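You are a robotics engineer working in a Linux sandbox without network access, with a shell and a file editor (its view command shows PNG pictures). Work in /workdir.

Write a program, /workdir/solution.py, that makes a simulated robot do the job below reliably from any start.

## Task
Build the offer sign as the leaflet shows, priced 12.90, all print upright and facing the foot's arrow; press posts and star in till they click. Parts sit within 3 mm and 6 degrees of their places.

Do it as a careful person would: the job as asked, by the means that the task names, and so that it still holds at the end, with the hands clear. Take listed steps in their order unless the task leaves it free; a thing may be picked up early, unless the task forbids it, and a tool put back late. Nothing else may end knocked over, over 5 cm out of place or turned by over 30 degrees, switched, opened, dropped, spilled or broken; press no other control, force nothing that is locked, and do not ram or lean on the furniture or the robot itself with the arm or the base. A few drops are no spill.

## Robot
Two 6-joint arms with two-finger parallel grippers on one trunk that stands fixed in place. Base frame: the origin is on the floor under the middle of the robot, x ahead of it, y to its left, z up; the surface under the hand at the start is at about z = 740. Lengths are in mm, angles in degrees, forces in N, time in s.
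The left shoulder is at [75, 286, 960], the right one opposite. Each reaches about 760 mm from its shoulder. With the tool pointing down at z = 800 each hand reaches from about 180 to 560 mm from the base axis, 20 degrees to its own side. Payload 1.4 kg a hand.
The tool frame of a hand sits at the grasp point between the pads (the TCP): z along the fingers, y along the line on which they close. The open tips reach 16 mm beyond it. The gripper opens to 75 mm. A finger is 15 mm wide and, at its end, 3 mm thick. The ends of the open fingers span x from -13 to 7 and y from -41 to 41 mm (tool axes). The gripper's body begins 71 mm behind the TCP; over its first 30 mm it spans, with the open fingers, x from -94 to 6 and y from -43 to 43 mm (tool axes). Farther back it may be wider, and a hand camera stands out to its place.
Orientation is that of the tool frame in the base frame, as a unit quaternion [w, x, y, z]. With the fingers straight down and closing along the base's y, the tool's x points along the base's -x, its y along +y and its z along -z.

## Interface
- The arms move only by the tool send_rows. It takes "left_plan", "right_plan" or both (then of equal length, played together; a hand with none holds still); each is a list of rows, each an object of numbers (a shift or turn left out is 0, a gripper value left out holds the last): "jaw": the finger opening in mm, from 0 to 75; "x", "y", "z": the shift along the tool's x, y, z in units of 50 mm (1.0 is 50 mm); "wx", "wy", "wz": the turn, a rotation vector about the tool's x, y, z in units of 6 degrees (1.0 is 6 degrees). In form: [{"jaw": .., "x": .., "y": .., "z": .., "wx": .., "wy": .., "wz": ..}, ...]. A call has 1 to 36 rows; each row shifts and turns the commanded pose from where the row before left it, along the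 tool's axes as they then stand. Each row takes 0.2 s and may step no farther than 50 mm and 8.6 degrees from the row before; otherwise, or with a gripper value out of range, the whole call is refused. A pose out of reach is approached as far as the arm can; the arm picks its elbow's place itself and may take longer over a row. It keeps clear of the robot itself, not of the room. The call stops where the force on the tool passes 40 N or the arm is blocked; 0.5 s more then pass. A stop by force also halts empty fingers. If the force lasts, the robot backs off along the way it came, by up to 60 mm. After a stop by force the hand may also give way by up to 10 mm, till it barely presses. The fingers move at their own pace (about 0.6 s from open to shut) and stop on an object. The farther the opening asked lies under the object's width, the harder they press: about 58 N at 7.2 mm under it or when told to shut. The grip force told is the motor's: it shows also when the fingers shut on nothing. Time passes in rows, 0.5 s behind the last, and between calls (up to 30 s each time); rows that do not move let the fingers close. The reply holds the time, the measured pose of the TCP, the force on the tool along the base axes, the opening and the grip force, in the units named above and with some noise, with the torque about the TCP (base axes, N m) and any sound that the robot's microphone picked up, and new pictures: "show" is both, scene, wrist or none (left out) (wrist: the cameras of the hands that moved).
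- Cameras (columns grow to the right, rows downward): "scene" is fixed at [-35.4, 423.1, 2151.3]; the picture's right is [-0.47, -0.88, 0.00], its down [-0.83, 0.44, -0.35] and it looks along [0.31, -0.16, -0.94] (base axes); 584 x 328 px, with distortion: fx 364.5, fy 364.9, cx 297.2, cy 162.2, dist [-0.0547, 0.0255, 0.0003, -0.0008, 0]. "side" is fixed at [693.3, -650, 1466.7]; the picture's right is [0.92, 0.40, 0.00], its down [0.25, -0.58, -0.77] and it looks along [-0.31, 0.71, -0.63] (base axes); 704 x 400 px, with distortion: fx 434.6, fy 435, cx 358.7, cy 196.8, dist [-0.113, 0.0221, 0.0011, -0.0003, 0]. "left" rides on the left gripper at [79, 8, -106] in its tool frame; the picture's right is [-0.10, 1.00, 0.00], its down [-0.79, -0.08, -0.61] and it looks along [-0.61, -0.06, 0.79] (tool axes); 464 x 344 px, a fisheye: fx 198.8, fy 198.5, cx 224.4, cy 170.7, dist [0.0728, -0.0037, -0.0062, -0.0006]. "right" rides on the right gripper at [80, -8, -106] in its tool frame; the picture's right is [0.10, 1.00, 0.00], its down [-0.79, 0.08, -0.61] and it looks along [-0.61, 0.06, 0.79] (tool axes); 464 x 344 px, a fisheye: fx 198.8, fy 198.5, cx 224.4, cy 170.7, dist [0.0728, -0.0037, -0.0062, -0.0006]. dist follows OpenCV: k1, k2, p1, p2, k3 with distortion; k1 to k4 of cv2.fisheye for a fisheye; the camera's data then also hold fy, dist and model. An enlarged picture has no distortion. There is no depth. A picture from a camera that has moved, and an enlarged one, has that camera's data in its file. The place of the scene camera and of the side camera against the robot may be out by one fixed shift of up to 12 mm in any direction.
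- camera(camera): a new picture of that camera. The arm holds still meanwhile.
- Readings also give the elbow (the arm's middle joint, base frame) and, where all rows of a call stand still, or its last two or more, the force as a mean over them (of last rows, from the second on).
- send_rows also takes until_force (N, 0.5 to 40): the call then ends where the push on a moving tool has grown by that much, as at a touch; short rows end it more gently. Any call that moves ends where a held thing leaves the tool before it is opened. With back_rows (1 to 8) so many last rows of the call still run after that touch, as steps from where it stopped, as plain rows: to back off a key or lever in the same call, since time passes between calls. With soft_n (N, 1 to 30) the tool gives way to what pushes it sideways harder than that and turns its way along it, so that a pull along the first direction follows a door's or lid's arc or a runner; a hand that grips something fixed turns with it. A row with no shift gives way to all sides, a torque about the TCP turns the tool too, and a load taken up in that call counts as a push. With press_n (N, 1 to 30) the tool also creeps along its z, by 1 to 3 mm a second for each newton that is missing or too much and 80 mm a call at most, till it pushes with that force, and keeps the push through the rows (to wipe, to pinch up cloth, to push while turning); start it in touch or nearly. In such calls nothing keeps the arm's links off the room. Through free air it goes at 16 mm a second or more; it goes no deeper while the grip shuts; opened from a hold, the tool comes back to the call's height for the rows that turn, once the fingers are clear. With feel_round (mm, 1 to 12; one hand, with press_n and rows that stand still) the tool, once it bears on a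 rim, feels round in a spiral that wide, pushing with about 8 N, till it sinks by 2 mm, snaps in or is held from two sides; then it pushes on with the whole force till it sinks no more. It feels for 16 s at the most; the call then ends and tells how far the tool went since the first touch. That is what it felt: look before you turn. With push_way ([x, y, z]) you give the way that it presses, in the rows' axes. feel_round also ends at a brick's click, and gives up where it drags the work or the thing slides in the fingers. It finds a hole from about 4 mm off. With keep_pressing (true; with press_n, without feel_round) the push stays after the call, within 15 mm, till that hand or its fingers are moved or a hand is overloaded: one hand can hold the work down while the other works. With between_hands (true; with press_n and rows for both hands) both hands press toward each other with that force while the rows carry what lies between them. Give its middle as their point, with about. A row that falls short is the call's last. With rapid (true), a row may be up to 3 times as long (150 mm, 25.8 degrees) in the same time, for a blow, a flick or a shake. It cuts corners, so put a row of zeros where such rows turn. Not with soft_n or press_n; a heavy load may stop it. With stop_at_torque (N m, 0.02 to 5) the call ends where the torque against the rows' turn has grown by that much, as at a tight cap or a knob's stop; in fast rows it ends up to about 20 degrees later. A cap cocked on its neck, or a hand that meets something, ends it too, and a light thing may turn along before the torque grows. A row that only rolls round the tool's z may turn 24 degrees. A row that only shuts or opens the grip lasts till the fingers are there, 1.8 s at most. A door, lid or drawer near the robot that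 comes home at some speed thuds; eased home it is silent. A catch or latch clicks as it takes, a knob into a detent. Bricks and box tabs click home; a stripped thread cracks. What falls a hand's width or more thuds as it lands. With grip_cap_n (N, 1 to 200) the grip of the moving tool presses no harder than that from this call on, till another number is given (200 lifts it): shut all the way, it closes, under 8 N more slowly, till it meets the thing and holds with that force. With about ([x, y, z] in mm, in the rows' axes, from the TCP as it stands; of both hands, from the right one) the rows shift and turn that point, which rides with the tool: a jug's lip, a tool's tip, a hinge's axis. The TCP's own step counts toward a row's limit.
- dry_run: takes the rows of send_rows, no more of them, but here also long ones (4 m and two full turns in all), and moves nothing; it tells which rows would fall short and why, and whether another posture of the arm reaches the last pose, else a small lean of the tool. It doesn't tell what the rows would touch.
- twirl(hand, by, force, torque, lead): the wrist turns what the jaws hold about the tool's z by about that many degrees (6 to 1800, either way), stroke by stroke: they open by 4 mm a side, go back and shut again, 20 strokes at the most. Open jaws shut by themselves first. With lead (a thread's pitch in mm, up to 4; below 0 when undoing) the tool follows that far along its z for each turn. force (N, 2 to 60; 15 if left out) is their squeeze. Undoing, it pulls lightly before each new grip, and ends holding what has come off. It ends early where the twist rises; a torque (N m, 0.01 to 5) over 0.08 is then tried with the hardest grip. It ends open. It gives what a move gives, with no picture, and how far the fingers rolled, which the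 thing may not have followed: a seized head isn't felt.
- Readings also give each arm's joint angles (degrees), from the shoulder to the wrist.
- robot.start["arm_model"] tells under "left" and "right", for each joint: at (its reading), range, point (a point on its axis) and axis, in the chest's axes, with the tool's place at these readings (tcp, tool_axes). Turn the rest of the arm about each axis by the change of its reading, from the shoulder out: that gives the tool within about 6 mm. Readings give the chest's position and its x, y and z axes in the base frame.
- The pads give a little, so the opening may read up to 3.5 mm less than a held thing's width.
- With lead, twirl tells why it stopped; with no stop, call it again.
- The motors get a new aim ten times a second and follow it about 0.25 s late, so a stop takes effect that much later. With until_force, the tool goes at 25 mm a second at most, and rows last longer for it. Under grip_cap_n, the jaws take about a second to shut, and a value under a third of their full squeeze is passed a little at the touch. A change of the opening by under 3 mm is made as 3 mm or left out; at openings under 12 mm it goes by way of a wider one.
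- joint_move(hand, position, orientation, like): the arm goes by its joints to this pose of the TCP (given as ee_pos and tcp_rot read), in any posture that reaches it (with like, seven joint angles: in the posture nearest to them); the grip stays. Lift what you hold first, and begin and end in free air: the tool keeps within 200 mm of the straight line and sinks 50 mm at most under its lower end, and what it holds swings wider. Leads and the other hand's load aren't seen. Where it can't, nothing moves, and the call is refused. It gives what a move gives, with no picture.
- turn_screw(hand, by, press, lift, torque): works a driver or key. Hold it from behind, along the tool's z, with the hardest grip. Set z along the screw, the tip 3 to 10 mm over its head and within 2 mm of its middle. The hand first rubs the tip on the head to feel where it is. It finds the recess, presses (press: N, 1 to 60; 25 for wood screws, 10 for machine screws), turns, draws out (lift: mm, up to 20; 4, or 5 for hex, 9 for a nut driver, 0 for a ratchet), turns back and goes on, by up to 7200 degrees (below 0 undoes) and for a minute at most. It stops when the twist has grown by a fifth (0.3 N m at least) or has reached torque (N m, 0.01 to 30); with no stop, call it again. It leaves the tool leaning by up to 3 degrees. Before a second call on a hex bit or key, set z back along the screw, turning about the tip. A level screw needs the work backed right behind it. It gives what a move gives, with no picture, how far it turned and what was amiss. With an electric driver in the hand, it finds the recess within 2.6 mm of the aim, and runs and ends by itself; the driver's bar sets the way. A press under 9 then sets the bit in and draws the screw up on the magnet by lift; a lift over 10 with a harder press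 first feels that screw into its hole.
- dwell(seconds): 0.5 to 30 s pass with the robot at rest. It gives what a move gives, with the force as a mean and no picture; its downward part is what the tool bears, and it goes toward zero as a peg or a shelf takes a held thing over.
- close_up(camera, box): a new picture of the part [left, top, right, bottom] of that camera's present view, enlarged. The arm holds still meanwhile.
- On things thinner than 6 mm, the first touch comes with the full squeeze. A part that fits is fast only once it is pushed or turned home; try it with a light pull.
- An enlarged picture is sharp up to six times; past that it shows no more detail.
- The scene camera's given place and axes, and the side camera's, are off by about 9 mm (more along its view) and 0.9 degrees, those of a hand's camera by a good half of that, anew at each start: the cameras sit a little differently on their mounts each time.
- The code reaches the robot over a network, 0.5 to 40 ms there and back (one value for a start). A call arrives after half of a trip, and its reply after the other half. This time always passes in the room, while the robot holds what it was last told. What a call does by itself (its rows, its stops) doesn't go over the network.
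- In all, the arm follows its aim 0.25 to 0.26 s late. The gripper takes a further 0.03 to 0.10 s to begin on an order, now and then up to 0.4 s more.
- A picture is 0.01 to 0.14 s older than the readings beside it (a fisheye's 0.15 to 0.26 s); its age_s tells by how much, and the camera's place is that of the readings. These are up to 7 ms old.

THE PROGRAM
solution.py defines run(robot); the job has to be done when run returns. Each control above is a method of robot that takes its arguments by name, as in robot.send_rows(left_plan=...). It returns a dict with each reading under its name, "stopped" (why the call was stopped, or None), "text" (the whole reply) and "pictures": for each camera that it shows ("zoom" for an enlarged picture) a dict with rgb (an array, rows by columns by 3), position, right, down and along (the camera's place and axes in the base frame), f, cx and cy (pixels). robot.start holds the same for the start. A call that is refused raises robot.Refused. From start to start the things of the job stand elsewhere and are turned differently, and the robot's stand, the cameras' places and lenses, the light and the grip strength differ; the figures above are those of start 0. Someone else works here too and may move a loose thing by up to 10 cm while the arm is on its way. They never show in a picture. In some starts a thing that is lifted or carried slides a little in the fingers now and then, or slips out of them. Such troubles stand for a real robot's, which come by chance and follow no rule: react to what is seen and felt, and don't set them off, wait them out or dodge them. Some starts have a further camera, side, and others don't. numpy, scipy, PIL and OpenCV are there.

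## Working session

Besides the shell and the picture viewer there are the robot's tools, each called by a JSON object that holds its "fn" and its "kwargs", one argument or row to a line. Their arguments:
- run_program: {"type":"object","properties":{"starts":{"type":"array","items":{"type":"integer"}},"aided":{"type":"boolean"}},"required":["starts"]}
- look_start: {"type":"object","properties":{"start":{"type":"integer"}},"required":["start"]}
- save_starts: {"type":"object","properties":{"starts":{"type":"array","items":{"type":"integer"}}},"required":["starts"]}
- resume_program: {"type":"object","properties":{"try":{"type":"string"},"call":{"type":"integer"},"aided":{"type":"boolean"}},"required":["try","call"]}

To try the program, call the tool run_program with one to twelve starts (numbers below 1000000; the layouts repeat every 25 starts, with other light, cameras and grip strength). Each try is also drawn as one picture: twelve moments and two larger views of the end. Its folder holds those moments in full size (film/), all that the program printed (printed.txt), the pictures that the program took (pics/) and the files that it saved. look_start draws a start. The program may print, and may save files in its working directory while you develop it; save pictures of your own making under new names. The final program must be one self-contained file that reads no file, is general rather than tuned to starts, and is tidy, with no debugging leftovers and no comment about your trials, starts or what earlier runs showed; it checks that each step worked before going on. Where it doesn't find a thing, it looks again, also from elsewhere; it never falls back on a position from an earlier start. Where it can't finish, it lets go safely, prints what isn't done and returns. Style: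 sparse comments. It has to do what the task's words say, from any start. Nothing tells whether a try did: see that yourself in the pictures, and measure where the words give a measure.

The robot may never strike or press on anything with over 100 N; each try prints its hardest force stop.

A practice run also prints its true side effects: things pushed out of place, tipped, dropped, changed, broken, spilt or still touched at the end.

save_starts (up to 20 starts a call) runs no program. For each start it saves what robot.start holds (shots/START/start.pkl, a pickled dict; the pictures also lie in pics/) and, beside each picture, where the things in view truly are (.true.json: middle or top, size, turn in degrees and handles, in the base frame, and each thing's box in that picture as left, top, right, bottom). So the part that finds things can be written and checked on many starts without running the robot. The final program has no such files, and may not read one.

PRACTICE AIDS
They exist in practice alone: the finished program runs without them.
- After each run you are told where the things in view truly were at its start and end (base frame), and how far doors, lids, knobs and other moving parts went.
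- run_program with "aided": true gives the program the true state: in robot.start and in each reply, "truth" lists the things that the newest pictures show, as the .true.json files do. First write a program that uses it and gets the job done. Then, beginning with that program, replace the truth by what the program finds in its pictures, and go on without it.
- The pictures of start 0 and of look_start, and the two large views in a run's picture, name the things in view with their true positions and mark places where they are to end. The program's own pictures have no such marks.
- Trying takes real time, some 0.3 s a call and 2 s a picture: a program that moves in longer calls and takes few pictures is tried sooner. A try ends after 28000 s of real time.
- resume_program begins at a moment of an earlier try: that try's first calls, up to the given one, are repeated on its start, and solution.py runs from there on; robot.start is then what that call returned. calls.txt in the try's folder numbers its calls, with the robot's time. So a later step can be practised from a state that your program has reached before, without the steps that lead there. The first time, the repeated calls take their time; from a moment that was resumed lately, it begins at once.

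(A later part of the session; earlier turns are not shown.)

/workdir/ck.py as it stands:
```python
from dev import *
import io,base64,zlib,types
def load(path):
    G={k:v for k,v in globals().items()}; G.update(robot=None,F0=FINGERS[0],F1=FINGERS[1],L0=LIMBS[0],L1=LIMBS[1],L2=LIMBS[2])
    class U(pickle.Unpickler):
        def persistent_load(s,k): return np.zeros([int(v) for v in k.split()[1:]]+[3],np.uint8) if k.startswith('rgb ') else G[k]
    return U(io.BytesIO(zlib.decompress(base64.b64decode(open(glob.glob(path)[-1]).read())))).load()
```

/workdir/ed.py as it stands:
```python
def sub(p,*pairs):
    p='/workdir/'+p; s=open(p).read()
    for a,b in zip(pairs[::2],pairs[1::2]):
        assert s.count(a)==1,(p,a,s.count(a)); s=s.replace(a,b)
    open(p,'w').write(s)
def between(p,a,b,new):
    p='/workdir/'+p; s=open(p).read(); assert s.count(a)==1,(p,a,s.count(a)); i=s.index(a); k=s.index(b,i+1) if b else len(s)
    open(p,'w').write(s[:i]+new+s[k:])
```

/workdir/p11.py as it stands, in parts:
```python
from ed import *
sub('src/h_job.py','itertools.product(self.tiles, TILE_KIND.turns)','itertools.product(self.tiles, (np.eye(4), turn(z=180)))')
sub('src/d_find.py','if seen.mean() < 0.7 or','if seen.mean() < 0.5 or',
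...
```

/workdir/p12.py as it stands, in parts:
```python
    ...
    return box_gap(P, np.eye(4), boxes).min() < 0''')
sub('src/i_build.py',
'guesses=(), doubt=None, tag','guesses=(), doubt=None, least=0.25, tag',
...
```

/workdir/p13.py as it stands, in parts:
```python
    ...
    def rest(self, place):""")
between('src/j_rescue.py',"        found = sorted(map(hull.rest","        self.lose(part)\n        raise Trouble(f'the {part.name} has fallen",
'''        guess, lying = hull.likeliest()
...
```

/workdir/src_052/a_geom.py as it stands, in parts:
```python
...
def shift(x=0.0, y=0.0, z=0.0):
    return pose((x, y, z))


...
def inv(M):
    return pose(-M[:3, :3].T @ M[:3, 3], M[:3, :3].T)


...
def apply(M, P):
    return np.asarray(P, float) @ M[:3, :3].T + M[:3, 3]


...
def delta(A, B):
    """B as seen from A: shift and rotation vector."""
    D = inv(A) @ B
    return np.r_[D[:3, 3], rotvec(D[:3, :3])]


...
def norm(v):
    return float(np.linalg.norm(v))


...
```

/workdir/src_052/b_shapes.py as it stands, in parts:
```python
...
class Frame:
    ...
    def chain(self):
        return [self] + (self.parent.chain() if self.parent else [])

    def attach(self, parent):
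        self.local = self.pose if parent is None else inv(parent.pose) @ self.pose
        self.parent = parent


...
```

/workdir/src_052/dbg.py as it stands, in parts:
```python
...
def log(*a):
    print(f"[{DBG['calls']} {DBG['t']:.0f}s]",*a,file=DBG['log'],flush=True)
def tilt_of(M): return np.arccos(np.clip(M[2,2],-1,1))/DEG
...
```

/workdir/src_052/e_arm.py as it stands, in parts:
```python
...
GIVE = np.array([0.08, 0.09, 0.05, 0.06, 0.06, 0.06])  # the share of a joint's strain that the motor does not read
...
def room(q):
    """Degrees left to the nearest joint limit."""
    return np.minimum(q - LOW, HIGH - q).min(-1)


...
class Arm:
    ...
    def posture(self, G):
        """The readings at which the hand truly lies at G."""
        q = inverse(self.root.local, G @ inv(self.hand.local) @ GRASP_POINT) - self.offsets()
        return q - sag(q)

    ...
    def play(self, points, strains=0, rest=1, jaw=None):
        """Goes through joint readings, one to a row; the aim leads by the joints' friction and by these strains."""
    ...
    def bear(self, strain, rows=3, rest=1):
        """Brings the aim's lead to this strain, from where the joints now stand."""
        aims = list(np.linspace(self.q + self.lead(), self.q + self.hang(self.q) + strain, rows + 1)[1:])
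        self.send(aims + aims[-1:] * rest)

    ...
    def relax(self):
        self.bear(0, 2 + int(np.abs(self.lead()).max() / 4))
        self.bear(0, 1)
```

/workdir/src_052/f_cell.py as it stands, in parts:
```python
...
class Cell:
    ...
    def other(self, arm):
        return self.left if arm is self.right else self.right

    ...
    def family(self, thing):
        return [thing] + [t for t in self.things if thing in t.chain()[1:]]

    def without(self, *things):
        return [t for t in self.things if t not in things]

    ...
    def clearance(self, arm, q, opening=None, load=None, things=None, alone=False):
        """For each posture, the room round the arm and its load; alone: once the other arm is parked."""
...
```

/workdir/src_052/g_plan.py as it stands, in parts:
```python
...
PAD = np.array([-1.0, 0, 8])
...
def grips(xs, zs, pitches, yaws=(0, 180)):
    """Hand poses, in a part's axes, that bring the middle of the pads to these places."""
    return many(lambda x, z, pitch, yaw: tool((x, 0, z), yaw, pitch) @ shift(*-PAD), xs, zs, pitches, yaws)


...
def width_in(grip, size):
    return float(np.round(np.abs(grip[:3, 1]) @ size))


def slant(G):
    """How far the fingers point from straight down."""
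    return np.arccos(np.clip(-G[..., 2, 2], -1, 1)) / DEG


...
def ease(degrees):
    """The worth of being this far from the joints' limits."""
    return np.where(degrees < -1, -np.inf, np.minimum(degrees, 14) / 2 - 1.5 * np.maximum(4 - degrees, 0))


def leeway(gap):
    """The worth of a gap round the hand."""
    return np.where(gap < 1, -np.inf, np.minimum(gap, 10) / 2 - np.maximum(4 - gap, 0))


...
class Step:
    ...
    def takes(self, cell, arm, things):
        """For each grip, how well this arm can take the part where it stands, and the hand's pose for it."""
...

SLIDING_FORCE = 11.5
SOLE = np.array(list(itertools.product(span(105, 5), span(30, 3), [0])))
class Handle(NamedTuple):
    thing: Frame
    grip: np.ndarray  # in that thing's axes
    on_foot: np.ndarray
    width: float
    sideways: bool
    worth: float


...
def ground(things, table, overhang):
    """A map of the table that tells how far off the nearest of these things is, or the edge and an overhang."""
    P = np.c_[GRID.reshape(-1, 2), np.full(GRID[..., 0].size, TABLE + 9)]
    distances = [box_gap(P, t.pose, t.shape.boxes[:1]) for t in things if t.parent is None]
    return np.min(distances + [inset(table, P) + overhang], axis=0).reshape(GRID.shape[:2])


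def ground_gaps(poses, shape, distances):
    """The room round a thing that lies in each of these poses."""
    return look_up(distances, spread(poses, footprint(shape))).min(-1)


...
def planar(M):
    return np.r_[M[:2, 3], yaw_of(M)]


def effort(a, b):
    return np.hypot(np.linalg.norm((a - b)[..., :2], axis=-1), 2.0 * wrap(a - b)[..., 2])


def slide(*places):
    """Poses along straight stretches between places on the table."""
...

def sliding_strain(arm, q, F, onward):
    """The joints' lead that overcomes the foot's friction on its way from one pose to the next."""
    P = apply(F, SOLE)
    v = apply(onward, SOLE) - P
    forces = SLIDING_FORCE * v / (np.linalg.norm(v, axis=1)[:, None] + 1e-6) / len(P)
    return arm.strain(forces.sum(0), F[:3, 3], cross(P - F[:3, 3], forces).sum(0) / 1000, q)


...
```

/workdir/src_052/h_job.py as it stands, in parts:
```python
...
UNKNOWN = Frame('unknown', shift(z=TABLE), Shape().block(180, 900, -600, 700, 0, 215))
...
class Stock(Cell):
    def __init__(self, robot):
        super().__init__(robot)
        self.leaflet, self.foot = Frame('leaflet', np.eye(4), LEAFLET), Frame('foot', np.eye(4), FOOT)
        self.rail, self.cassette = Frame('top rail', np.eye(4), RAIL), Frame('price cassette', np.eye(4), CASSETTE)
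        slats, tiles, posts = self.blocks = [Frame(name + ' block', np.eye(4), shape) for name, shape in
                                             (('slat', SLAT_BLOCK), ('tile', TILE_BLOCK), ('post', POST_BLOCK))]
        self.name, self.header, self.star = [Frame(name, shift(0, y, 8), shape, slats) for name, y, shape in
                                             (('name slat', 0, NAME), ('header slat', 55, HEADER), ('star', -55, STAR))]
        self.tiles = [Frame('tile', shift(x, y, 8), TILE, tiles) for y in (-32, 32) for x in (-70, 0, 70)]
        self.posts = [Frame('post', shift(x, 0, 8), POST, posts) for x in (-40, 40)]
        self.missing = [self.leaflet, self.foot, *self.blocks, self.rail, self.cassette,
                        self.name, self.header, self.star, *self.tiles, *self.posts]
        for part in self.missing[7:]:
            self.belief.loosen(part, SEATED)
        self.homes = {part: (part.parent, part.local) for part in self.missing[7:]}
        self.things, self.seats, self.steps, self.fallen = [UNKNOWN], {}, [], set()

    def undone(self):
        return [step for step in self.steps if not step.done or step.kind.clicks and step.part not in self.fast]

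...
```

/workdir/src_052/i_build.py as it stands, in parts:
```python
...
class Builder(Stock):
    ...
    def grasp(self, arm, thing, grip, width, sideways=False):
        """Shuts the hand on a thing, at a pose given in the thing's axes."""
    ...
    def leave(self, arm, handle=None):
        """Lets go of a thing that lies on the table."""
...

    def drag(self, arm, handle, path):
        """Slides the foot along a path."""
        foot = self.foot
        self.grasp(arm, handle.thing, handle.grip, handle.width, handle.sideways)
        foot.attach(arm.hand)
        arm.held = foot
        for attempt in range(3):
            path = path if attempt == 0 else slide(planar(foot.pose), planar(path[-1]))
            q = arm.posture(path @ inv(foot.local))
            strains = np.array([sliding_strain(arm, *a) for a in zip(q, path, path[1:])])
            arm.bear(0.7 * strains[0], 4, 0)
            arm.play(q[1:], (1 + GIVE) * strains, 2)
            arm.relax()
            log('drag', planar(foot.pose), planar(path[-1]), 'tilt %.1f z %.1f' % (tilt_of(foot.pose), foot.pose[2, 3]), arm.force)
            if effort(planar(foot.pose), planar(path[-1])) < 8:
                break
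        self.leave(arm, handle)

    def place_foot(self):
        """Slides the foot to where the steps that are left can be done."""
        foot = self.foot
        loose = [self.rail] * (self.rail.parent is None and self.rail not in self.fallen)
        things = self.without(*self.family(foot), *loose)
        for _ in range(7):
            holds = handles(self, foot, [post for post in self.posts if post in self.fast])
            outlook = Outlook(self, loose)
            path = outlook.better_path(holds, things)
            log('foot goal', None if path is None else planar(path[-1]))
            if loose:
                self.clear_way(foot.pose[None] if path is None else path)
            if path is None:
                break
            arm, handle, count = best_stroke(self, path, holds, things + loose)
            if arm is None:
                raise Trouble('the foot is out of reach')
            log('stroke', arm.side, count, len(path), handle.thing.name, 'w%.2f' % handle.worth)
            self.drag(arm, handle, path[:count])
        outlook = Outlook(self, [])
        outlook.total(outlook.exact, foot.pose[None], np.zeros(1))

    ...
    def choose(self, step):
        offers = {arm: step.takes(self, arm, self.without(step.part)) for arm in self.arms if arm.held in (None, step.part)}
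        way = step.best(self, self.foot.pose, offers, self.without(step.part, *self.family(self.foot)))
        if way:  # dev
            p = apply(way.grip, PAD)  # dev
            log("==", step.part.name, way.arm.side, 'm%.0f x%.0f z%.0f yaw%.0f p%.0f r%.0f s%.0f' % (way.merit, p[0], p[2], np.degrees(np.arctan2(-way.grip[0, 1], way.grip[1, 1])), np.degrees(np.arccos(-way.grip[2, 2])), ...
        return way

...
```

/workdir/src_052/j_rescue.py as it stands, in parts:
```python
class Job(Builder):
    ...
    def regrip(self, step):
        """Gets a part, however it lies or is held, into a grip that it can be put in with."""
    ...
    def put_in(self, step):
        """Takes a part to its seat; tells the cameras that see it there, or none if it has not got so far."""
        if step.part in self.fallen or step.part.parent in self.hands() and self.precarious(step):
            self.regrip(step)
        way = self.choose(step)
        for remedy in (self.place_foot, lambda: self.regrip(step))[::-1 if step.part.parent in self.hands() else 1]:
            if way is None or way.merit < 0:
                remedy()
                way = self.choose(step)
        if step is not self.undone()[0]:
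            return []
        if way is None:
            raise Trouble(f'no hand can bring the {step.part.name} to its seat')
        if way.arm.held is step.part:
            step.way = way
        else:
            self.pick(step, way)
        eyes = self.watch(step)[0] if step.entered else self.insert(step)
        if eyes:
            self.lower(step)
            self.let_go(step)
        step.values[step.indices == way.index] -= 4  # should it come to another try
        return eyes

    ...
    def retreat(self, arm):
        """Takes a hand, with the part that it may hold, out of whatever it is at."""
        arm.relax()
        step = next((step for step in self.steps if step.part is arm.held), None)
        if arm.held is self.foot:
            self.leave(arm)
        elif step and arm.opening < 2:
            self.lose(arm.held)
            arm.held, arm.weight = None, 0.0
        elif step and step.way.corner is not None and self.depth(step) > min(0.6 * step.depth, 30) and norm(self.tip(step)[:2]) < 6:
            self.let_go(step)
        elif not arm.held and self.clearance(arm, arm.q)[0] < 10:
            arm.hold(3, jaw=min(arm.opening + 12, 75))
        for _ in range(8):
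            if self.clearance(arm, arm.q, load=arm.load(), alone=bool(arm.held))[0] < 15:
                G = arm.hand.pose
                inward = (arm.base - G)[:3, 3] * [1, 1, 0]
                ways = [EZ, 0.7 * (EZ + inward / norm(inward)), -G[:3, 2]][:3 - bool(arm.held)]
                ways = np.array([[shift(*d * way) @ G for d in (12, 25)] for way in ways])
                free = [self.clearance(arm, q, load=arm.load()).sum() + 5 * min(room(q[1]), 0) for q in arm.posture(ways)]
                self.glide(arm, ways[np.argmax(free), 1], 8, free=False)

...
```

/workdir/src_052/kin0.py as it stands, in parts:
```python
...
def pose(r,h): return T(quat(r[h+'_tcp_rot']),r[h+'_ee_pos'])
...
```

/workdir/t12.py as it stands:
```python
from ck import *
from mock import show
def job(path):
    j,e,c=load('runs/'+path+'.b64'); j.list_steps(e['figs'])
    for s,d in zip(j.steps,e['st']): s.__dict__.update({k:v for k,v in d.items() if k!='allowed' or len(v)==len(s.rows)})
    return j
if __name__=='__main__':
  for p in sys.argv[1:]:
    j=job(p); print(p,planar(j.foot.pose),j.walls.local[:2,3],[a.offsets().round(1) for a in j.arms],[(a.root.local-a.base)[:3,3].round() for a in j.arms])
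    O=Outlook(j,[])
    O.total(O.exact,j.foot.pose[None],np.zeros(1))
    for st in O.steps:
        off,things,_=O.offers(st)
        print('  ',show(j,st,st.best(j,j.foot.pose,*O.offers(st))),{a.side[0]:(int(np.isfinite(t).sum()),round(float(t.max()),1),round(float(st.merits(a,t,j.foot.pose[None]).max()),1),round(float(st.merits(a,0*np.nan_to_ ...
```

```bash
cd /workdir && sed -i 's/^DROPS=.*/DROPS={}/' ex/e8.py && python3 mk.py src/dbg.py ex/e8.py; sed -n 225,304p src/g_plan.py; sed -n '/^def want/,$p' src/g_plan.py; sed -n 77,271p src/f_cell.py
```

```text
class Relay:
    """Every grip on a step's part, and the ways from one to another by passing it between the hands."""

    def __init__(self, cell, step):
        self.cell, self.step, kind = cell, step, step.kind
        self.holds = np.r_[kind.grips, kind.spare]
        self.widths = np.array([width_in(hold, kind.size) for hold in self.holds])
        alone = Frame('part', shift(z=2000), step.part.shape)
        own = np.array([hand_gaps(alone.pose @ hold, width + SPARE, [alone]) for hold, width in zip(self.holds, self.widths)])
        off_middle = np.linalg.norm(spread(self.holds, PAD[None])[:, 0] - middle_of(alone.shape), axis=1)
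        self.sound = leeway(2 * own) - 5 - 0.03 * kind.weight * off_middle
        balls = [hand_beads(width + SPARE)[::4] for width in self.widths]
        self.balls = [np.c_[apply(hold, b[:, :3]), b[:, 3]] for hold, b in zip(self.holds, balls)]
        self.all_balls, self.starts = np.concatenate(self.balls), np.cumsum([0] + [len(b) for b in balls[:-1]])
        passes = np.array([self.passes(b) for b in self.balls])
        things = cell.without(step.part, *cell.family(cell.foot))
        direct = {arm: np.full(len(self.holds), -np.inf) for arm in cell.arms}
        for arm, k in itertools.product(cell.arms, np.unique(step.indices)):
            taking = np.where(np.arange(len(kind.grips)) == k, 12, -np.inf)
            way = step.best(cell, cell.foot.pose, {arm: (taking, kind.grips)}, things)
            direct[arm][k] = way.merit if way else -np.inf
        self.direct = self.values = direct
        for _ in range(3):
            self.values = {arm: np.maximum(direct[arm], (passes + self.values[cell.other(arm)]).max(1) - 25) for arm in cell.arms}

    def passes(self, balls):
        """The worth of each grip for one hand while the other fills these balls."""
        between = (cdist(balls[:, :3], self.all_balls[:, :3]) - balls[:, 3:]).min(0) - self.all_balls[:, 3]
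        return 2 * leeway((np.minimum.reduceat(between, self.starts) - 10) / 2.5) - 10 + self.sound

    def nearest(self, hold):
        """The number of the grip that is most like this one, and how far off it is."""
        off = [norm(delta(known, hold)) for known in self.holds]
        return int(np.argmin(off)), min(off)

    def lift(self, arms):
        """The best way to take the part up from where it lies, or None."""
        cell, part, options = self.cell, self.step.part, []
        things = cell.without(part)
        for arm in arms:
            G = part.pose @ self.holds
            q = arm.posture(np.stack([G, G @ shift(z=-40), shift(z=25) @ G], axis=1))
            merit = ease(room(q).min(1) + 1) + self.sound + np.maximum(self.values[arm], -90) / 3 - 0.05 * slant(G)
            for k in np.flatnonzero(np.isfinite(merit)):
                backs, opening = np.arange(0, 13.0), self.widths[k] + SPARE
                free = hand_gaps(many(lambda back: G[k] @ shift(z=-back), backs), opening, things) > -0.3
                back = backs[free.argmax()]
                if free.any() and pinches(part.shape, self.holds[k] @ shift(z=-back)):
                    lifted = arm.posture(G[k] @ shift(z=-back - 6))
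                    gap = cell.clearance(arm, np.r_[[lifted], q[k, 1:]], opening, things=things, alone=True).min()
                    take = self.holds[k] @ shift(z=2.5 - back if back else 0)  # down till the tips touch
                    options.append(Way(merit[k] + leeway(gap) - 0.3 * back, arm, k, take, take, None, None, 0))
        best = max(options, key=lambda way: way.merit, default=None)
        return best if best and np.isfinite(best.merit) else None

    def meeting(self, giver):
        """The giver's posture and the other hand's way for the best hand-over, or None."""
        cell, part, taker = self.cell, self.step.part, self.cell.other(giver)
        balls = hand_beads(round(giver.opening) + SPARE)
        balls = np.concatenate([np.c_[apply(inv(part.local) @ shift(z=-back), balls[:, :3]), balls[:, 3]] for back in (0, 25, 50)])
        value = self.passes(balls) + self.values[taker]
        ks, q = np.argsort(-value)[:40], cell.stations(giver)
        H = giver.links(q)[-1]
        G = (H @ part.local)[:, None] @ self.holds[ks]
        Q = taker.posture(np.stack([G, G @ shift(z=-60)], axis=2))
        q = np.stack([q, giver.posture(H @ shift(z=-50))], axis=1)
        merit = value[ks] + ease(room(Q).min(-1) - 4) + (ease(room(q).min(-1) - 4) - 0.015 * (H[:, 2, 3] - TABLE))[:, None]
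        best = (-np.inf, None, None)
        for i, j in zip(*np.unravel_index(np.argsort(-merit, axis=None)[:400], merit.shape)):
            if merit[i, j] + 10 > best[0]:
                (P, r), (S, s) = giver.balls(q[i], shoulder=True), taker.balls(Q[i, j], 40, shoulder=True)
                between = min(apart(P[:, r > 30], r[r > 30], S, s).min(), apart(S[:, s > 30], s[s > 30], P, r).min())
                gap = cell.clearance(taker, Q[i, j], 40, things=cell.without(part), alone=True).min()
                total = merit[i, j] + leeway(between / 4) + leeway(gap / 4)
                if total > best[0]:
                    best = total, q[i, 0], Way(total, taker, ks[j], self.holds[ks[j]], self.holds[ks[j]], None, None, 0)
        return best[1:] if best[2] else None


def tips_on(spot, *lean):
def want(merit, enough):
    return np.clip(enough - merit, 0, 60) ** 2 / 6


class Outlook:
    """How hard the steps that are left would be with the foot at one place or another."""

    def __init__(self, cell, loose):
        self.cell, self.steps, self.known = cell, cell.undone(), {}
        self.gone = cell.family(cell.foot) + loose
        self.posts, self.options = [step for step in self.steps if step.kind is POST_KIND], [None]
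        if len(self.posts) == 2 and not self.posts[0].entered:
            parts = [step.part for step in self.posts]
            self.options = list(itertools.product([parts] if any(arm.held for arm in cell.arms) else [parts, parts[::-1]], (1, -1)))

    def share_out(self, option):
        """Settles which post comes first, and on which side."""
        for step, part, sign in zip(self.posts, option[0], (1, -1)) if option else ():
            step.part, step.allowed = part, step.seats[:, 0, 3] * sign * option[1] > 0

    def offers(self, step):
        """Each arm's takes for a step, the things that are still in the way by then, and whether the sign may be."""
        if (step, step.part) not in self.known:
            things = self.cell.without(*self.gone, *[s.part for s in self.steps[:self.steps.index(step) + 1]])
            stays = step.part not in self.gone + [arm.held for arm in self.cell.arms]
            self.known[step, step.part] = {arm: step.takes(self.cell, arm, things) for arm in self.cell.arms}, things, stays
        return self.known[step, step.part]

    def stages(self, step):
        """Putting a part in, and pressing it home, each with its offers."""
        offers, things, stays = self.offers(step)
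        if not step.entered:
            yield step, offers, things, stays
        if step.entered or step.kind.clicks:
            later = copy.copy(step)
            later.entered = True
            yield later, {arm: (np.full(len(takes), 12.0), takes) for arm, (_, takes) in offers.items()}, things, False

    def rough(self, step, feet):
        return sum(want(np.max([stage.merits(arm, taking, feet).max(1) for arm, (taking, _) in offers.items()], axis=0), 18)
                   for stage, offers, *_ in self.stages(step))

    def exact(self, step, feet):
        ways = [[stage.best(self.cell, F, *rest) for F in feet] for stage, *rest in self.stages(step)]
        return want(np.array([[way.merit if way else -np.inf for way in row] for row in ways]), 23).sum(0)

    def total(self, rate, feet, loss):
        """Adds the steps' losses to those given, the next step's counting most; shares out the posts to suit the first place."""
        def add(loss, step):
            alive = np.argsort(loss)[:min(np.sum(loss < loss.min() + 700), 600 if step.kind is POST_KIND else len(loss))]
            more = np.full(len(feet), np.inf)
            more[alive] = rate(step, feet[alive])
            return loss + (np.maximum(more, 4 * more - 300) if step is self.steps[0] else more)

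        loss = functools.reduce(add, self.steps[len(self.posts):], loss)
        either = []
        for option in self.options:
            self.share_out(option)
            either.append(functools.reduce(add, self.posts, loss))
        self.share_out(self.options[np.argmin(either, axis=0)[0]])
        return np.min(either, axis=0)

    def better_path(self, handles, things):
        """The way to a place that is better for the foot by more than the trouble of getting there, or None."""
        floor = Floor(self.cell, handles, things)
        feet = flats(floor.places)
        gap = ground_gaps(feet, FOOT, ground(things, self.cell.table, 20))
        cost = 6 + 0.025 * floor.length + 0.05 * np.maximum(60 - gap, 0) + np.where((gap < 15) | (feet[:, 0, 3] > 560), np.inf, 0)
        cost[effort(floor.places, floor.places[0]) < 15] = np.inf
        loss, order = self.total(self.rough, feet, cost), []
        for k in np.argsort(loss)[:min(np.isfinite(loss).sum(), 2000)]:
            if len(order) < 30 and np.all(effort(floor.places[order], floor.places[k]) > 24):
                order.append(k)
        order, cost[0] = [0] + order, 0
        for k in np.argsort(self.total(self.exact, feet[order], cost[order])):
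            if order[k] == 0:
                return None
            path = floor.path(order[k])
            if can_slide(self.cell, path, handles, things):
                return path
STAND = Frame('stand', np.eye(4), Shape().block(-130, 164, -500, 500, 600, 861).block(-130, 125, -400, 400, 861, 895)
              .block(-200, 10, -70, 70, 895, 1800))
WALLS = Shape().block(0, 200, -2000, 200, 0, 2000).block(-1000, 200, 0, 200, 0, 2000)  # behind the table and at its left end
PARKS = np.array([[92, -30, 100, 82, 0, 0], [92, -30, 100, 82, 0, 90], [60, -30, 100, 82, 0, 0], [30, -30, 100, 82, 0, 0]])
LOADED_PARKS = np.array([[heading, lean, 90 - lean, 70, 0, 0] for heading in (50, 35, 20, 5, -10) for lean in (0, -15)])


class Cell:
    """The robot and what is known to stand round it."""

    def __init__(self, robot):
        self.robot, self.belief, self.things, self.table = robot, Belief(), [], None
        self.touched, self.fast = None, set()  # the thing last gripped, and the parts that have clicked in
        self.rng, self.walls = np.random.default_rng(1), Frame('walls', shift(850, 560), WALLS)
        self.left, self.right = self.arms = Arm(self, 'left'), Arm(self, 'right')
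        self.lens = robot.start['pictures']['scene']
        self.camera = Frame('scene', camera_pose(self.lens))
        self.belief.loosen(self.camera, (9, 9, 12, 0.9, 0.9, 0.9))

    def call(self, name, **arguments):
        reply = getattr(self.robot, name)(**arguments)
        if 'left_ee_pos' in reply:
            for arm in self.arms:
                arm.read(reply)
        heard = str(reply.get('heard'))
        if 'pop' in heard:
            self.fast.discard(self.touched)
        elif 'snap' in heard or 'click' in heard:
            self.fast.add(self.touched)
        return reply

    def other(self, arm):
        return self.left if arm is self.right else self.right

    def hands(self):
        return self.left.body + self.right.body

    def family(self, thing):
        return [thing] + [t for t in self.things if thing in t.chain()[1:]]

    def without(self, *things):
        return [t for t in self.things if t not in things]

    def picture(self, eye, points):
        """An enlarged view of these points, from a hand's camera or (with the cell as eye) from the scene camera."""
        box = zoom_box(eye.lens, apply(inv(eye.camera.pose), points), 0.08 if eye is self else 0.17)
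        return View(self.call('close_up', camera=eye.camera.name, box=box)['pictures']['zoom'], eye.camera)

    def fit(self, jobs, tries=500):
        return Fit(self.belief, jobs, self.things + self.hands(), tries)

    def clearance(self, arm, q, opening=None, load=None, things=None, alone=False):
        """For each posture, the room round the arm and its load; alone: once the other arm is parked."""
        P, r = arm.balls(q, opening, load)
        gap = gaps(P, r, (self.without(arm.held) if things is None else things) + [STAND, self.walls])
        upper, hand = arm.links(np.atleast_2d(q))[1], (r > 12.5) & (r < 35)
        spine = np.concatenate([spread(upper, beads((0, 0, 0), (0, 0, 180), 30)), upper[:, None, :3, 3] - [0, 0, 40]], axis=1)
        gap = np.minimum(gap, (np.linalg.norm(P[:, hand, None] - spine[:, None], axis=-1).min(2) - r[hand]).min(1) - 50)
        other = self.other(arm)
        if alone:
            return np.minimum(gap, apart(P, r, *other.balls(PARKS[0] * other.mirror, shoulder=True)))
        return np.minimum(gap, apart(*arm.balls(q, opening, load, True), *other.balls(other.q, shoulder=True)))

    def over_table(self, arm, q):
        """How far inside the table's edge a load is carried."""
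        return inset(self.table, arm.links(q)[-1][..., :3, 3]) if arm.held else np.inf

    def route(self, arm, goal, opening=None, margin=22):
        """Postures that lead to the goal clear of everything, or None."""
        def space(q):
            return np.minimum(self.clearance(arm, q, opening, arm.load()), np.maximum(self.over_table(arm, q) - 50, 12))

        def distance(a, b):
            return np.linalg.norm((a - b) * [7, 7, 5, 3, 3, 2], axis=-1)

        ends = np.array([arm.q, goal])
        tight = np.minimum(space(ends), margin) - 1.5
        if tight[1] < -6 or room(goal) < -5:
            log('   no route', tight, room(goal))
            return None

        def free(a, b):
            q = np.linspace(a, b, int(distance(a, b) / 14) + 2)
            return np.all(space(q) > np.minimum((tight[:, None] + margin / 150 * distance(q, ends[:, None])).min(0), margin))

        if free(*ends):
            return [goal]
        hands = arm.links(ends)[-1]
        raised = np.concatenate([arm.posture(shift(z=z) @ hands) for z in (30, 60, 100, 150)])
        for count in (150, 500):
            mix = self.rng.uniform(0, 1, (count, 1))
            loose = ends[0] * mix + ends[1] * (1 - mix) + self.rng.normal([0, -14, -4, -8, 0, 0], [14, 18, 18, 22, 18, 18], (count, 6))
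            loose = np.clip(loose, LOW, HIGH)
            nodes = np.r_[ends, raised[room(raised) > -1], loose[space(loose) > margin]]
            cost, checked = distance(nodes[:, None], nodes) + 30, set()
            for _ in range(count):
                previous = dijkstra(cost, indices=1, return_predecessors=True)[1]
                path = [0]
                while path[-1] not in (1, -9999):
                    path.append(previous[path[-1]])
                if path[-1] != 1:
                    break
                for a, b in zip(path, path[1:]):
                    if (a, b) not in checked and not free(nodes[a], nodes[b]):
                        cost[a, b] = cost[b, a] = 0
                        break
                    checked.add((a, b))
                else:
                    return list(nodes[path[1:]])
        return None

    def travel(self, arm, *goals, jaw=None):
        """Takes the arm to the first of these postures that it finds a way to."""
        arm.resync()
        for margin, goal in itertools.product((22, 10), goals):
            path = self.route(arm, goal, max(jaw or 0, arm.opening), margin)
            if path:
                return arm.follow(path, jaw=jaw, rest=2)
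        raise Trouble(f'the {arm.side} arm found no free way')

    def glide(self, arm, G, speed=14.0, **options):
        """Moves the hand straight to a pose."""
        here = arm.hand.pose
        count = int(norm(delta(here, G)) / 8) + 1
        path = arm.posture(np.array([blend(here, G, t) for t in np.arange(1, count + 1) / count]))
        arm.follow(np.clip(path, LOW - 2, HIGH + 2), speed, **options)

    def settle(self, arm, G, tolerance=1.0, point=(0, 0, 0), tries=8):
        """Nudges the joints until a point of the hand lies where it does at G; tells how far off it stays."""
        for attempt in range(tries + 1):
            miss = norm((apply(G, point) - apply(arm.hand.pose, point)) * [1, 1, 0.6])
            change = arm.posture(G) - arm.q
            if (miss < tolerance and np.abs(change[3:]).max() < 1.0) or attempt == tries:
                return miss
            hang = arm.hang(arm.q)
            lead = arm.lead() - hang
            slack = np.sign(change) * np.clip(0.7 * FRICTION - np.sign(change) * lead, 0, 1.2 * FRICTION)
            aim = arm.q + hang + np.clip(lead + 0.7 * change + slack * (np.abs(change) > 0.2), -2.5, 2.5)
            arm.send([aim] * (3 if arm.q[2] < 50 else 1))  # stretched out, the arm is slow to come to rest

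    def park(self, arm):
        goals = (LOADED_PARKS if arm.held else PARKS) * arm.mirror
        goals = [q for q in goals if self.clearance(arm, q, load=arm.load(), alone=True)[0] > 12]
        goals.sort(key=lambda q: -min(self.over_table(arm, q), 90))
        if not goals or np.abs(arm.q - goals[0]).max() > 5:
            self.travel(arm, *goals)

    def viewpoints(self, arm, points, ways, busy=None):
        """Postures, the best first, in which the camera sees the points from about one of these directions.

        busy: postures that the other arm is going to take."""
        middle, count = (points.max(0) + points.min(0)) / 2, 12000
        ways = np.array(ways) / np.linalg.norm(ways, axis=1)[:, None]
        d = ways[self.rng.integers(len(ways), size=count)] + self.rng.normal(0, 0.5, (count, 3))
        d /= np.linalg.norm(d, axis=1)[:, None]
        stretch, askance = self.rng.uniform(1, 2.4, count), self.rng.uniform(-35, 35, count)
        side = cross(d, self.rng.normal(size=(count, 3)))
        side /= np.linalg.norm(side, axis=1)[:, None]
        C = np.tile(np.eye(4), (count, 1, 1))
        C[:, :3] = np.dstack([side, cross(side, d), -d, middle + d * stretch[:, None] * max(140, 0.7 * norm(np.ptp(points, axis=0)))])
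        q = arm.posture(C @ spin(0, self.rng.uniform(-36, -12, count)) @ spin(1, askance) @ inv(arm.camera.local))
        merit = (d @ ways.T).max(1) - 0.2 * stretch - (askance / 90) ** 2 - np.abs(q - arm.q).sum(1) / 2000
        order = np.array([k for k in np.argsort(-merit) if room(q[k]) > 3 and d[k, 2] > 0.1], int)
        other, safe = self.other(arm), []
        Q, s = other.balls(other.q if busy is None else np.vstack([other.q, busy]), load=other.load(), shoulder=True)
        while len(order) and len(safe) < 30:
            batch, order = order[:80], order[80:]
            gap = self.clearance(arm, q[batch], load=arm.load(), alone=True)
            gap = np.minimum(gap, apart(*arm.balls(q[batch], shoulder=True), Q, s))
            merit[batch] -= np.maximum(60 - gap, 0) / 100
            safe += list(batch[gap > 32])
        for k in safe:
            eye = C[k, :3, 3]
            length = np.linalg.norm(points - eye, axis=1)
            depth = cast(eye, (points - eye) / length[:, None], self.things + [other.hand, *other.fingers])[0]
            blocked = (cdist(np.linspace(eye, middle, 12), Q[0][s > 16]) - s[s > 16]).min() < 5
            merit[k] -= 0.7 * np.mean(depth < length - 25) + blocked
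        return list(q[sorted(safe, key=lambda k: -merit[k])])

    def stations(self, arm):
        """Postures in which an arm holds its load well clear over the table, within the other arm's reach."""
        G = np.tile(np.eye(4), (4000, 1, 1))
        G[:, :3, :3] = Rotation.from_quat(self.rng.normal(size=(len(G), 4))).as_matrix()
        G[:, :3, 3] = self.rng.uniform((280, -220, TABLE + 110), (580, 260, TABLE + 400), (len(G), 3))
        q = arm.posture(G)
        q = q[(room(q) > 10) & (inset(self.table, G[:, :3, 3]) > 80)]
        return q[self.clearance(arm, q, load=arm.load(), alone=True) > 35]

    def face(self, arm, points, ways, busy=None):
        """Takes the arm to a viewpoint, if it finds one."""
        for q in self.viewpoints(arm, points, ways, busy)[:3]:
            if self.route(arm, q):
                self.travel(arm, q)
                return True
        return False
```

```bash
cd /workdir && grep -H -E "== (header slat|name slat|tile|star)" runs/04[29]*/log.txt runs/050*/log.txt runs/037*/log.txt | grep -v " r[03] " | sed 's/runs\///; s/\/log.txt:\[[0-9 s]*\]//' | awk '{print $1,$3,$4,$5,$6,$7,$8,$9,$10,$11}' | head -40; cat > t23.py <<'E'
from t12 import *
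for path in ['049_start%d/ck_*step8'%s for s in (76,77,78,81,82)]+['050_start103/ck_*step8','050_start106/ck_*step8']:
  j=job(path); st=j.steps[8]; b=st.part.parent; L=b.local; out=[]
  for d in (-60,-45,-30,-15,0,15,30,45):
    b.local=L@shift(y=-d); t0=time.time(); w,T=st.takes(j,j.left,j.without(st.part)); k=w.argmax()
    out.append('%.0f:%.1f/r%.0f'%(norm((st.part.pose-j.left.base)[:2,3]),w[k],norm(delta(T[k],st.kind.grips[k])[3:])))
  print(path,(j.left.root.local-j.left.base)[:2,3].round(),*out,'%.2fs'%(time.time()-t0))
E
python3 t23.py
```

```text
042_start28 header slat left m19 x0 z32 yaw-0 p20 r6
042_start3 header slat left m20 x0 z32 yaw-0 p20 r6
042_start31 header slat left m17 x0 z32 yaw-0 p30 r9
049_start78 header slat left m20 x0 z32 yaw-0 p20 r6
049_start78 header slat left m22 x0 z32 yaw-0 p20 r6
049_start80 tile left m20 x-7 z59 yaw-0 p12 r6 s0
049_start81 header slat left m17 x0 z32 yaw-0 p30 r9
050_start103 header slat left m18 x0 z32 yaw-0 p20 r6
050_start105 tile left m21 x-7 z59 yaw-0 p12 r6 s0
050_start106 header slat left m16 x20 z32 yaw-0 p30 r9
037_start1 tile right m19 x-7 z58 yaw-0 p25 r6 s0
037_start6 header slat left m17 x20 z32 yaw-0 p30 r9
049_start76/ck_*step8 [0. 2.] 581:-inf/r0 566:-3.5/r13 551:3.3/r9 536:7.2/r6 521:10.1/r3 506:12.0/r0 491:12.0/r0 476:12.0/r0 0.24s
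049_start77/ck_*step8 [-3. -3.] 567:7.9/r3 553:11.5/r0 539:12.0/r0 525:12.0/r0 511:12.0/r0 497:12.0/r0 483:12.0/r0 470:12.0/r0 0.18s
049_start78/ck_*step8 [ 5. -2.] 607:-inf/r0 592:-inf/r0 577:-5.4/r13 562:0.0/r9 547:5.3/r6 532:9.5/r3 517:12.0/r0 502:12.0/r0 0.23s
049_start81/ck_*step8 [4. 1.] 610:-inf/r0 595:-inf/r0 580:-6.5/r13 565:-1.8/r9 550:3.5/r6 535:8.1/r3 520:11.5/r0 505:12.0/r0 0.24s
049_start82/ck_*step8 [-6.  2.] 586:7.3/r3 573:11.1/r0 559:12.0/r0 546:12.0/r0 533:12.0/r0 520:12.0/r0 507:12.0/r0 494:12.0/r0 0.16s
050_start103/ck_*step8 [2. 3.] 607:-inf/r0 592:-inf/r0 577:-5.7/r13 562:-0.4/r9 547:5.2/r6 532:9.8/r3 517:12.0/r0 502:12.0/r0 0.22s
050_start106/ck_*step8 [-3. -4.] 602:-inf/r0 587:-inf/r0 572:-10.3/r13 557:-3.7/r13 542:3.1/r9 527:7.2/r6 512:10.1/r3 497:12.0/r0 0.25s
```

```bash
cd /workdir && cat > p14.py <<'E'
from ed import *
sub('src/g_plan.py',
"""def sliding_strain(arm, q, F, onward):
    \"\"\"The joints' lead that overcomes the foot's friction on its way from one pose to the next.\"\"\"""",
"""def sliding_strain(arm, q, F, onward, friction=FOOT_FRICTION):
    \"\"\"The joints' lead that overcomes a thing's friction on its way from one pose to the next.\"\"\"""",
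"SLIDING_FORCE = 11.5","FOOT_FRICTION, BLOCK_FRICTION = 11.5, 3.0",
"forces = SLIDING_FORCE * v","forces = friction * v",
"    on_foot: np.ndarray\n","    on_foot: np.ndarray  # in the axes of what is slid\n")
between('src/i_build.py',"    def drag(self, arm, handle, path):","    def place_foot(self):",
'''    def drag(self, arm, handle, path, friction):
        """Slides the foot or a block along a path."""
        thing = handle.thing.chain()[-1]
        self.grasp(arm, handle.thing, handle.grip, handle.width, handle.sideways)
        thing.attach(arm.hand)
        arm.held = thing
        for attempt in range(3):
            path = path if attempt == 0 else slide(planar(thing.pose), planar(path[-1]))
            q = arm.posture(path @ inv(thing.local))
            strains = np.array([sliding_strain(arm, *a, friction) for a in zip(q, path, path[1:])])
            arm.bear(0.7 * strains[0], 4, 0)
            arm.play(q[1:], (1 + GIVE) * strains, 2)
            arm.relax()
            log('drag', planar(thing.pose), planar(path[-1]), 'tilt %.1f z %.1f' % (tilt_of(thing.pose), thing.pose[2, 3]), arm.force)
            if effort(planar(thing.pose), planar(path[-1])) < 8:
                break
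        self.leave(arm, handle)

    def slide_block(self, step, goal):
        """Slides a block by a part that stands in it."""
        part, block, options = step.part, step.part.parent, []
        path, things = slide(planar(block.pose), planar(goal)), self.without(*self.family(block))
        for arm in self.arms:
            for merit, take, grip in zip(*step.takes(self, arm, self.without(part)), step.kind.grips):
                q = arm.posture(path @ part.local @ take)
                merit += ease(room(q).min()) + leeway(self.clearance(arm, q, 30, things=things, alone=True).min())
                handle = Handle(part, take, part.local @ take, width_in(grip, step.kind.size), step.sideways, 1)
                options.append((merit - 0.1 * slant(grip) - 0.1 * apply(grip, PAD)[2], arm, handle))
        merit, arm, handle = max(options, key=lambda option: option[0])
        log('== slide', block.name, 'by', part.name, planar(goal) - planar(block.pose), arm.side, merit)
        if np.isfinite(merit):
            self.drag(arm, handle, path, BLOCK_FRICTION)

    def place_block(self, step):
        """Draws a block nearer if this part in it is out of reach, and puts it back before its last part leaves."""
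        def reach():
            return max(step.takes(self, arm, self.without(step.part))[0].max() for arm in self.arms)

        block = step.part.parent
        here, others = block.local, [other for other in self.undone() if other.part.parent is block and other is not step]
        if not others and effort(planar(here), planar(self.drawn.get(block, here))) > 20:
            self.slide_block(step, self.drawn[block])
        elif others and reach() < -3:
            distances, options = ground(self.without(block), self.table, 0), []
            for distance in range(0, 100, 10):
                block.local = here @ shift(y=-distance)
                if distance and ground_gaps(block.pose, block.shape, distances) < 10:
                    break
                options.append((min(reach(), 5) + 5 * (distance == 0), block.local))
            block.local, goal = here, max(options, key=lambda option: option[0])[1]
            if not np.allclose(goal, here):
                self.drawn.setdefault(block, here)
                self.slide_block(others[-1], goal)

''')
sub('src/i_build.py',"self.drag(arm, handle, path[:count])","self.drag(arm, handle, path[:count], FOOT_FRICTION)")
sub('src/h_job.py',"""        self.things, self.seats, self.steps, self.fallen = [UNKNOWN], {}, [], set()
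""","""        self.things, self.seats, self.steps, self.fallen = [UNKNOWN], {}, [], set()
        self.drawn = {}  # where blocks stood that have been drawn nearer
""")
sub('src/j_rescue.py',"""            self.regrip(step)
        way = self.choose(step)
""","""            self.regrip(step)
        if step.part.parent in self.blocks:
            self.place_block(step)
        way = self.choose(step)
""","if arm.held is self.foot:","if arm.held in (self.foot, *self.blocks):")
E
python3 p14.py; cat > t24.py <<'E'
from t12 import *
from multiprocessing import Pool
def f(run):
  out=[]
  for k in (0,1,2,4,5,6,7,8,10):
    try: j=job(run+'/ck_*step%d'%k)
    except Exception as e: out.append('x'); continue
    st=j.steps[k]
    out.append('%.0f'%max(st.takes(j,a,j.without(st.part))[0].max() for a in j.arms) if st.part.parent in j.blocks else '-')
  return run,out
if __name__=='__main__':
  for r in Pool(4).map(f,['049_start%d'%s for s in range(75,87)]+['050_start112']): print(*r)
E
python3 t24.py
```

```text
049_start75 ['12', '12', '12', '12', '12', '12', '12', '12', '12']
049_start76 ['11', '12', '12', '12', '12', '12', '12', '10', '12']
049_start77 ['12', '12', '12', '12', '12', '12', '12', '12', '12']
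049_start78 ['12', '12', '12', '12', '12', '12', '12', '5', '12']
049_start79 ['12', '12', '12', '12', '12', '12', '12', '12', '12']
049_start80 ['12', '12', '12', '12', '12', '12', '12', '12', '12']
049_start81 ['12', '12', '12', '12', '12', '12', '12', '3', '12']
049_start82 ['12', '12', '12', '12', '12', '12', '12', '12', '12']
049_start83 ['12', '12', '12', '12', '12', '12', '12', '12', '12']
049_start84 ['12', '12', '12', '12', '12', '12', '12', '12', '12']
049_start85 ['12', '12', '12', '12', '12', '12', '12', '12', '12']
049_start86 ['12', '12', '12', '12', '12', '12', '12', '12', '12']
050_start112 ['12', '12', '12', '12', '12', '12', '12', '12', '12']
```

```bash
cd /workdir; python3 mk.py src/dbg.py ex/e8.py
```

```text
(no output)
```

{"fn": "run_program", "kwargs": {
  "starts": [41,66,91,38],
  "aided": true
}}

```text
start 41: the program ran to its end; ended at 1308 s after 716 calls; force stops 1, the hardest at 40 N; side effects: none; picture: runs/054_start41/film.png
truly, at the start (base frame, mm): sign foot middle [551.0, 130.0, 757.0], turned 0.0 degrees; name slat middle [606.0, 352.0, 769.0], turned -90.0 degrees; header slat middle [661.0, 351.0, 769.0], turned -90.0 degrees; price cassette middle [472.0, 335.0, 778.0], turned -75.0 degrees; figure nine tile middle [390.0, -143.0, 780.0], turned -90.0 degrees; figure one tile middle [390.0, -283.0, 780.0], turned -90.0 degrees; figure zero tile middle [454.0, -143.0, 780.0], turned -90.0 degrees; figure two tile middle [454.0, -213.0, 780.0], turned -90.0 degrees; top rail middle [358.0, 99.0, 749.0], turned 108.0 degrees; sign post middle [582.0, -397.0, 846.0], turned -127.0 degrees; sign post middle [630.0, -333.0, 846.0], turned -127.0 degrees; sale star middle [551.0, 352.0, 788.0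], turned -90.0 degrees; figure five tile middle [390.0, -213.0, 780.0], turned -90.0 degrees; tile block middle [422.0, -213.0, 751.0], turned -90.0 degrees; figure seven tile middle [454.0, -283.0, 780.0], turned -90.0 degrees; slat block middle [606.0, 352.0, 750.0], turned -90.0 degrees
truly, at the end (base frame, mm): sign foot middle [419.0, -2.0, 757.0], turned 150.0 degrees; name slat middle [419.0, -2.0, 795.0], turned 150.0 degrees; header slat middle [419.0, -2.0, 913.0], turned 150.0 degrees; price cassette middle [419.0, -2.0, 854.0], turned 150.0 degrees; figure nine tile middle [398.0, 10.0, 856.0], turned 149.0 degrees; figure one tile middle [476.0, -35.0, 856.0], turned 150.0 degrees; figure zero tile middle [361.0, 31.0, 856.0], turned 150.0 degrees; figure two tile middle [439.0, -14.0, 856.0], turned 149.0 degrees; top rail middle [419.0, -1.0, 945.0], turned 150.0 degrees; sign post middle [327.0, 51.0, 851.0], turned 150.0 degrees; sign post middle [511.0, -54.0, 851.0], turned 150.0 degrees; sale star middle [419.0, -1.0, 983.0], turned 151.0 degrees
The sign is built.

start 66: the program ran to its end; ended at 1269 s after 727 calls; force stops 2, the hardest at 40 N; side effects: none; picture: runs/054_start66/film.png
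truly, at the start (base frame, mm): sign foot middle [551.0, 130.0, 757.0], turned 0.0 degrees; name slat middle [606.0, 352.0, 769.0], turned -90.0 degrees; header slat middle [661.0, 351.0, 769.0], turned -90.0 degrees; price cassette middle [472.0, 335.0, 778.0], turned -75.0 degrees; figure nine tile middle [390.0, -143.0, 780.0], turned -90.0 degrees; figure one tile middle [390.0, -283.0, 780.0], turned -90.0 degrees; figure zero tile middle [454.0, -143.0, 780.0], turned -90.0 degrees; figure two tile middle [454.0, -213.0, 780.0], turned -90.0 degrees; top rail middle [358.0, 99.0, 749.0], turned 108.0 degrees; sign post middle [582.0, -397.0, 846.0], turned -127.0 degrees; sign post middle [630.0, -333.0, 846.0], turned -127.0 degrees; sale star middle [551.0, 352.0, 788.0], turned -90.0 degrees; figure seven tile middle [454.0, -283.0, 780.0], turned -90.0 degrees; end cap middle [399.0, -682.0, 751.0], turned -178.0 degrees; figure five tile middle [390.0, -213.0, 780.0], turned -90.0 degrees; end cap middle [459.0, -682.0, 751.0], turned -178.0 degrees
truly, at the end (base frame, mm): sign foot middle [371.0, 84.0, 757.0], turned -76.0 degrees; name slat middle [371.0, 85.0, 795.0], turned -76.0 degrees; header slat middle [371.0, 84.0, 913.0], turned -76.0 degrees; price cassette middle [370.0, 85.0, 854.0], turned -76.0 degrees; figure nine tile middle [377.0, 61.0, 856.0], turned -76.0 degrees; figure one tile middle [354.0, 149.0, 856.0], turned -76.0 degrees; figure zero tile middle [386.0, 20.0, 856.0], turned -76.0 degrees; figure two tile middle [365.0, 108.0, 856.0], turned -76.0 degrees; top rail middle [370.0, 84.0, 945.0], turned 104.0 degrees; sign post middle [397.0, -18.0, 851.0], turned -77.0 degrees; sign post middle [345.0, 187.0, 851.0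], turned -76.0 degrees; sale star middle [370.0, 84.0, 983.0], turned -76.0 degrees
The sign is built.

start 91: the program ran to its end; ended at 1380 s after 802 calls; force stops 0; side effects: none; picture: runs/054_start91/film.png
truly, at the start (base frame, mm): sign foot middle [551.0, 130.0, 757.0], turned 0.0 degrees; name slat middle [606.0, 352.0, 769.0], turned -90.0 degrees; header slat middle [661.0, 351.0, 769.0], turned -90.0 degrees; price cassette middle [472.0, 335.0, 778.0], turned -75.0 degrees; figure nine tile middle [390.0, -143.0, 780.0], turned -90.0 degrees; figure one tile middle [390.0, -283.0, 780.0], turned -90.0 degrees; figure zero tile middle [454.0, -143.0, 780.0], turned -90.0 degrees; figure two tile middle [454.0, -213.0, 780.0], turned -90.0 degrees; top rail middle [358.0, 99.0, 749.0], turned 108.0 degrees; sign post middle [582.0, -397.0, 846.0], turned -127.0 degrees; sign post middle [630.0, -333.0, 846.0], turned -127.0 degrees; sale star middle [551.0, 352.0, 788.0], turned -90.0 degrees; figure seven tile middle [454.0, -283.0, 780.0], turned -90.0 degrees; figure five tile middle [390.0, -213.0, 780.0], turned -90.0 degrees; end cap middle [399.0, -682.0, 751.0], turned -178.0 degrees; end cap middle [459.0, -682.0, 751.0], turned -178.0 degrees
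truly, at the end (base frame, mm): sign foot middle [375.0, 65.0, 757.0], turned -77.0 degrees; name slat middle [375.0, 65.0, 795.0], turned -77.0 degrees; header slat middle [375.0, 65.0, 913.0], turned -78.0 degrees; price cassette middle [375.0, 64.0, 854.0], turned -77.0 degrees; figure nine tile middle [380.0, 40.0, 856.0], turned -77.0 degrees; figure one tile middle [361.0, 128.0, 856.0], turned -77.0 degrees; figure zero tile middle [389.0, -1.0, 856.0], turned -77.0 degrees; figure two tile middle [370.0, 88.0, 856.0], turned -77.0 degrees; top rail middle [374.0, 65.0, 945.0], turned 102.0 degrees; sign post middle [398.0, -39.0, 851.0], turned -77.0 degrees; sign post middle [352.0, 168.0, 851.0], turned -78.0 degrees; sale star middle [374.0, 65.0, 983.0], turned -78.0 degrees
The sign is built.

start 38: the program ran to its end; ended at 1310 s after 742 calls; force stops 0; side effects: none; picture: runs/054_start38/film.png
truly, at the start (base frame, mm): sign foot middle [397.0, 151.0, 757.0], turned 97.0 degrees; name slat middle [518.0, 458.0, 769.0], turned -81.0 degrees; header slat middle [573.0, 467.0, 769.0], turned -81.0 degrees; price cassette middle [349.0, 459.0, 778.0], turned -121.0 degrees; figure nine tile middle [465.0, -74.0, 780.0], turned -103.0 degrees; figure one tile middle [435.0, -210.0, 780.0], turned -103.0 degrees; figure zero tile middle [528.0, -87.0, 780.0], turned -103.0 degrees; figure two tile middle [512.0, -156.0, 780.0], turned -103.0 degrees; top rail middle [537.0, 154.0, 749.0], turned -72.0 degrees; sign post middle [688.0, -214.0, 846.0], turned -87.0 degrees; sign post middle [684.0, -134.0, 846.0], turned -87.0 degrees; sale star middle [464.0, 449.0, 788.0], turned -81.0 degrees; figure five tile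 middle [450.0, -142.0, 780.0], turned -103.0 degrees; tile block middle [481.0, -149.0, 751.0], turned -103.0 degrees; figure seven tile middle [497.0, -224.0, 780.0], turned -103.0 degrees; slat block middle [518.0, 458.0, 750.0], turned -81.0 degrees
truly, at the end (base frame, mm): sign foot middle [390.0, 78.0, 757.0], turned 155.0 degrees; name slat middle [390.0, 78.0, 795.0], turned 155.0 degrees; header slat middle [390.0, 78.0, 913.0], turned 155.0 degrees; price cassette middle [390.0, 78.0, 854.0], turned 155.0 degrees; figure nine tile middle [368.0, 88.0, 856.0], turned 154.0 degrees; figure one tile middle [451.0, 50.0, 856.0], turned 155.0 degrees; figure zero tile middle [330.0, 106.0, 856.0], turned 155.0 degrees; figure two tile middle [412.0, 67.0, 856.0], turned 155.0 degrees; top rail middle [389.0, 79.0, 945.0], turned -25.0 degrees; sign post middle [294.0, 123.0, 851.0], turned -25.0 degrees; sign post middle [486.0, 34.0, 851.0], turned -25.0 degrees; sale star middle [389.0, 79.0, 983.0], turned 155.0 degrees
The sign is built.
```

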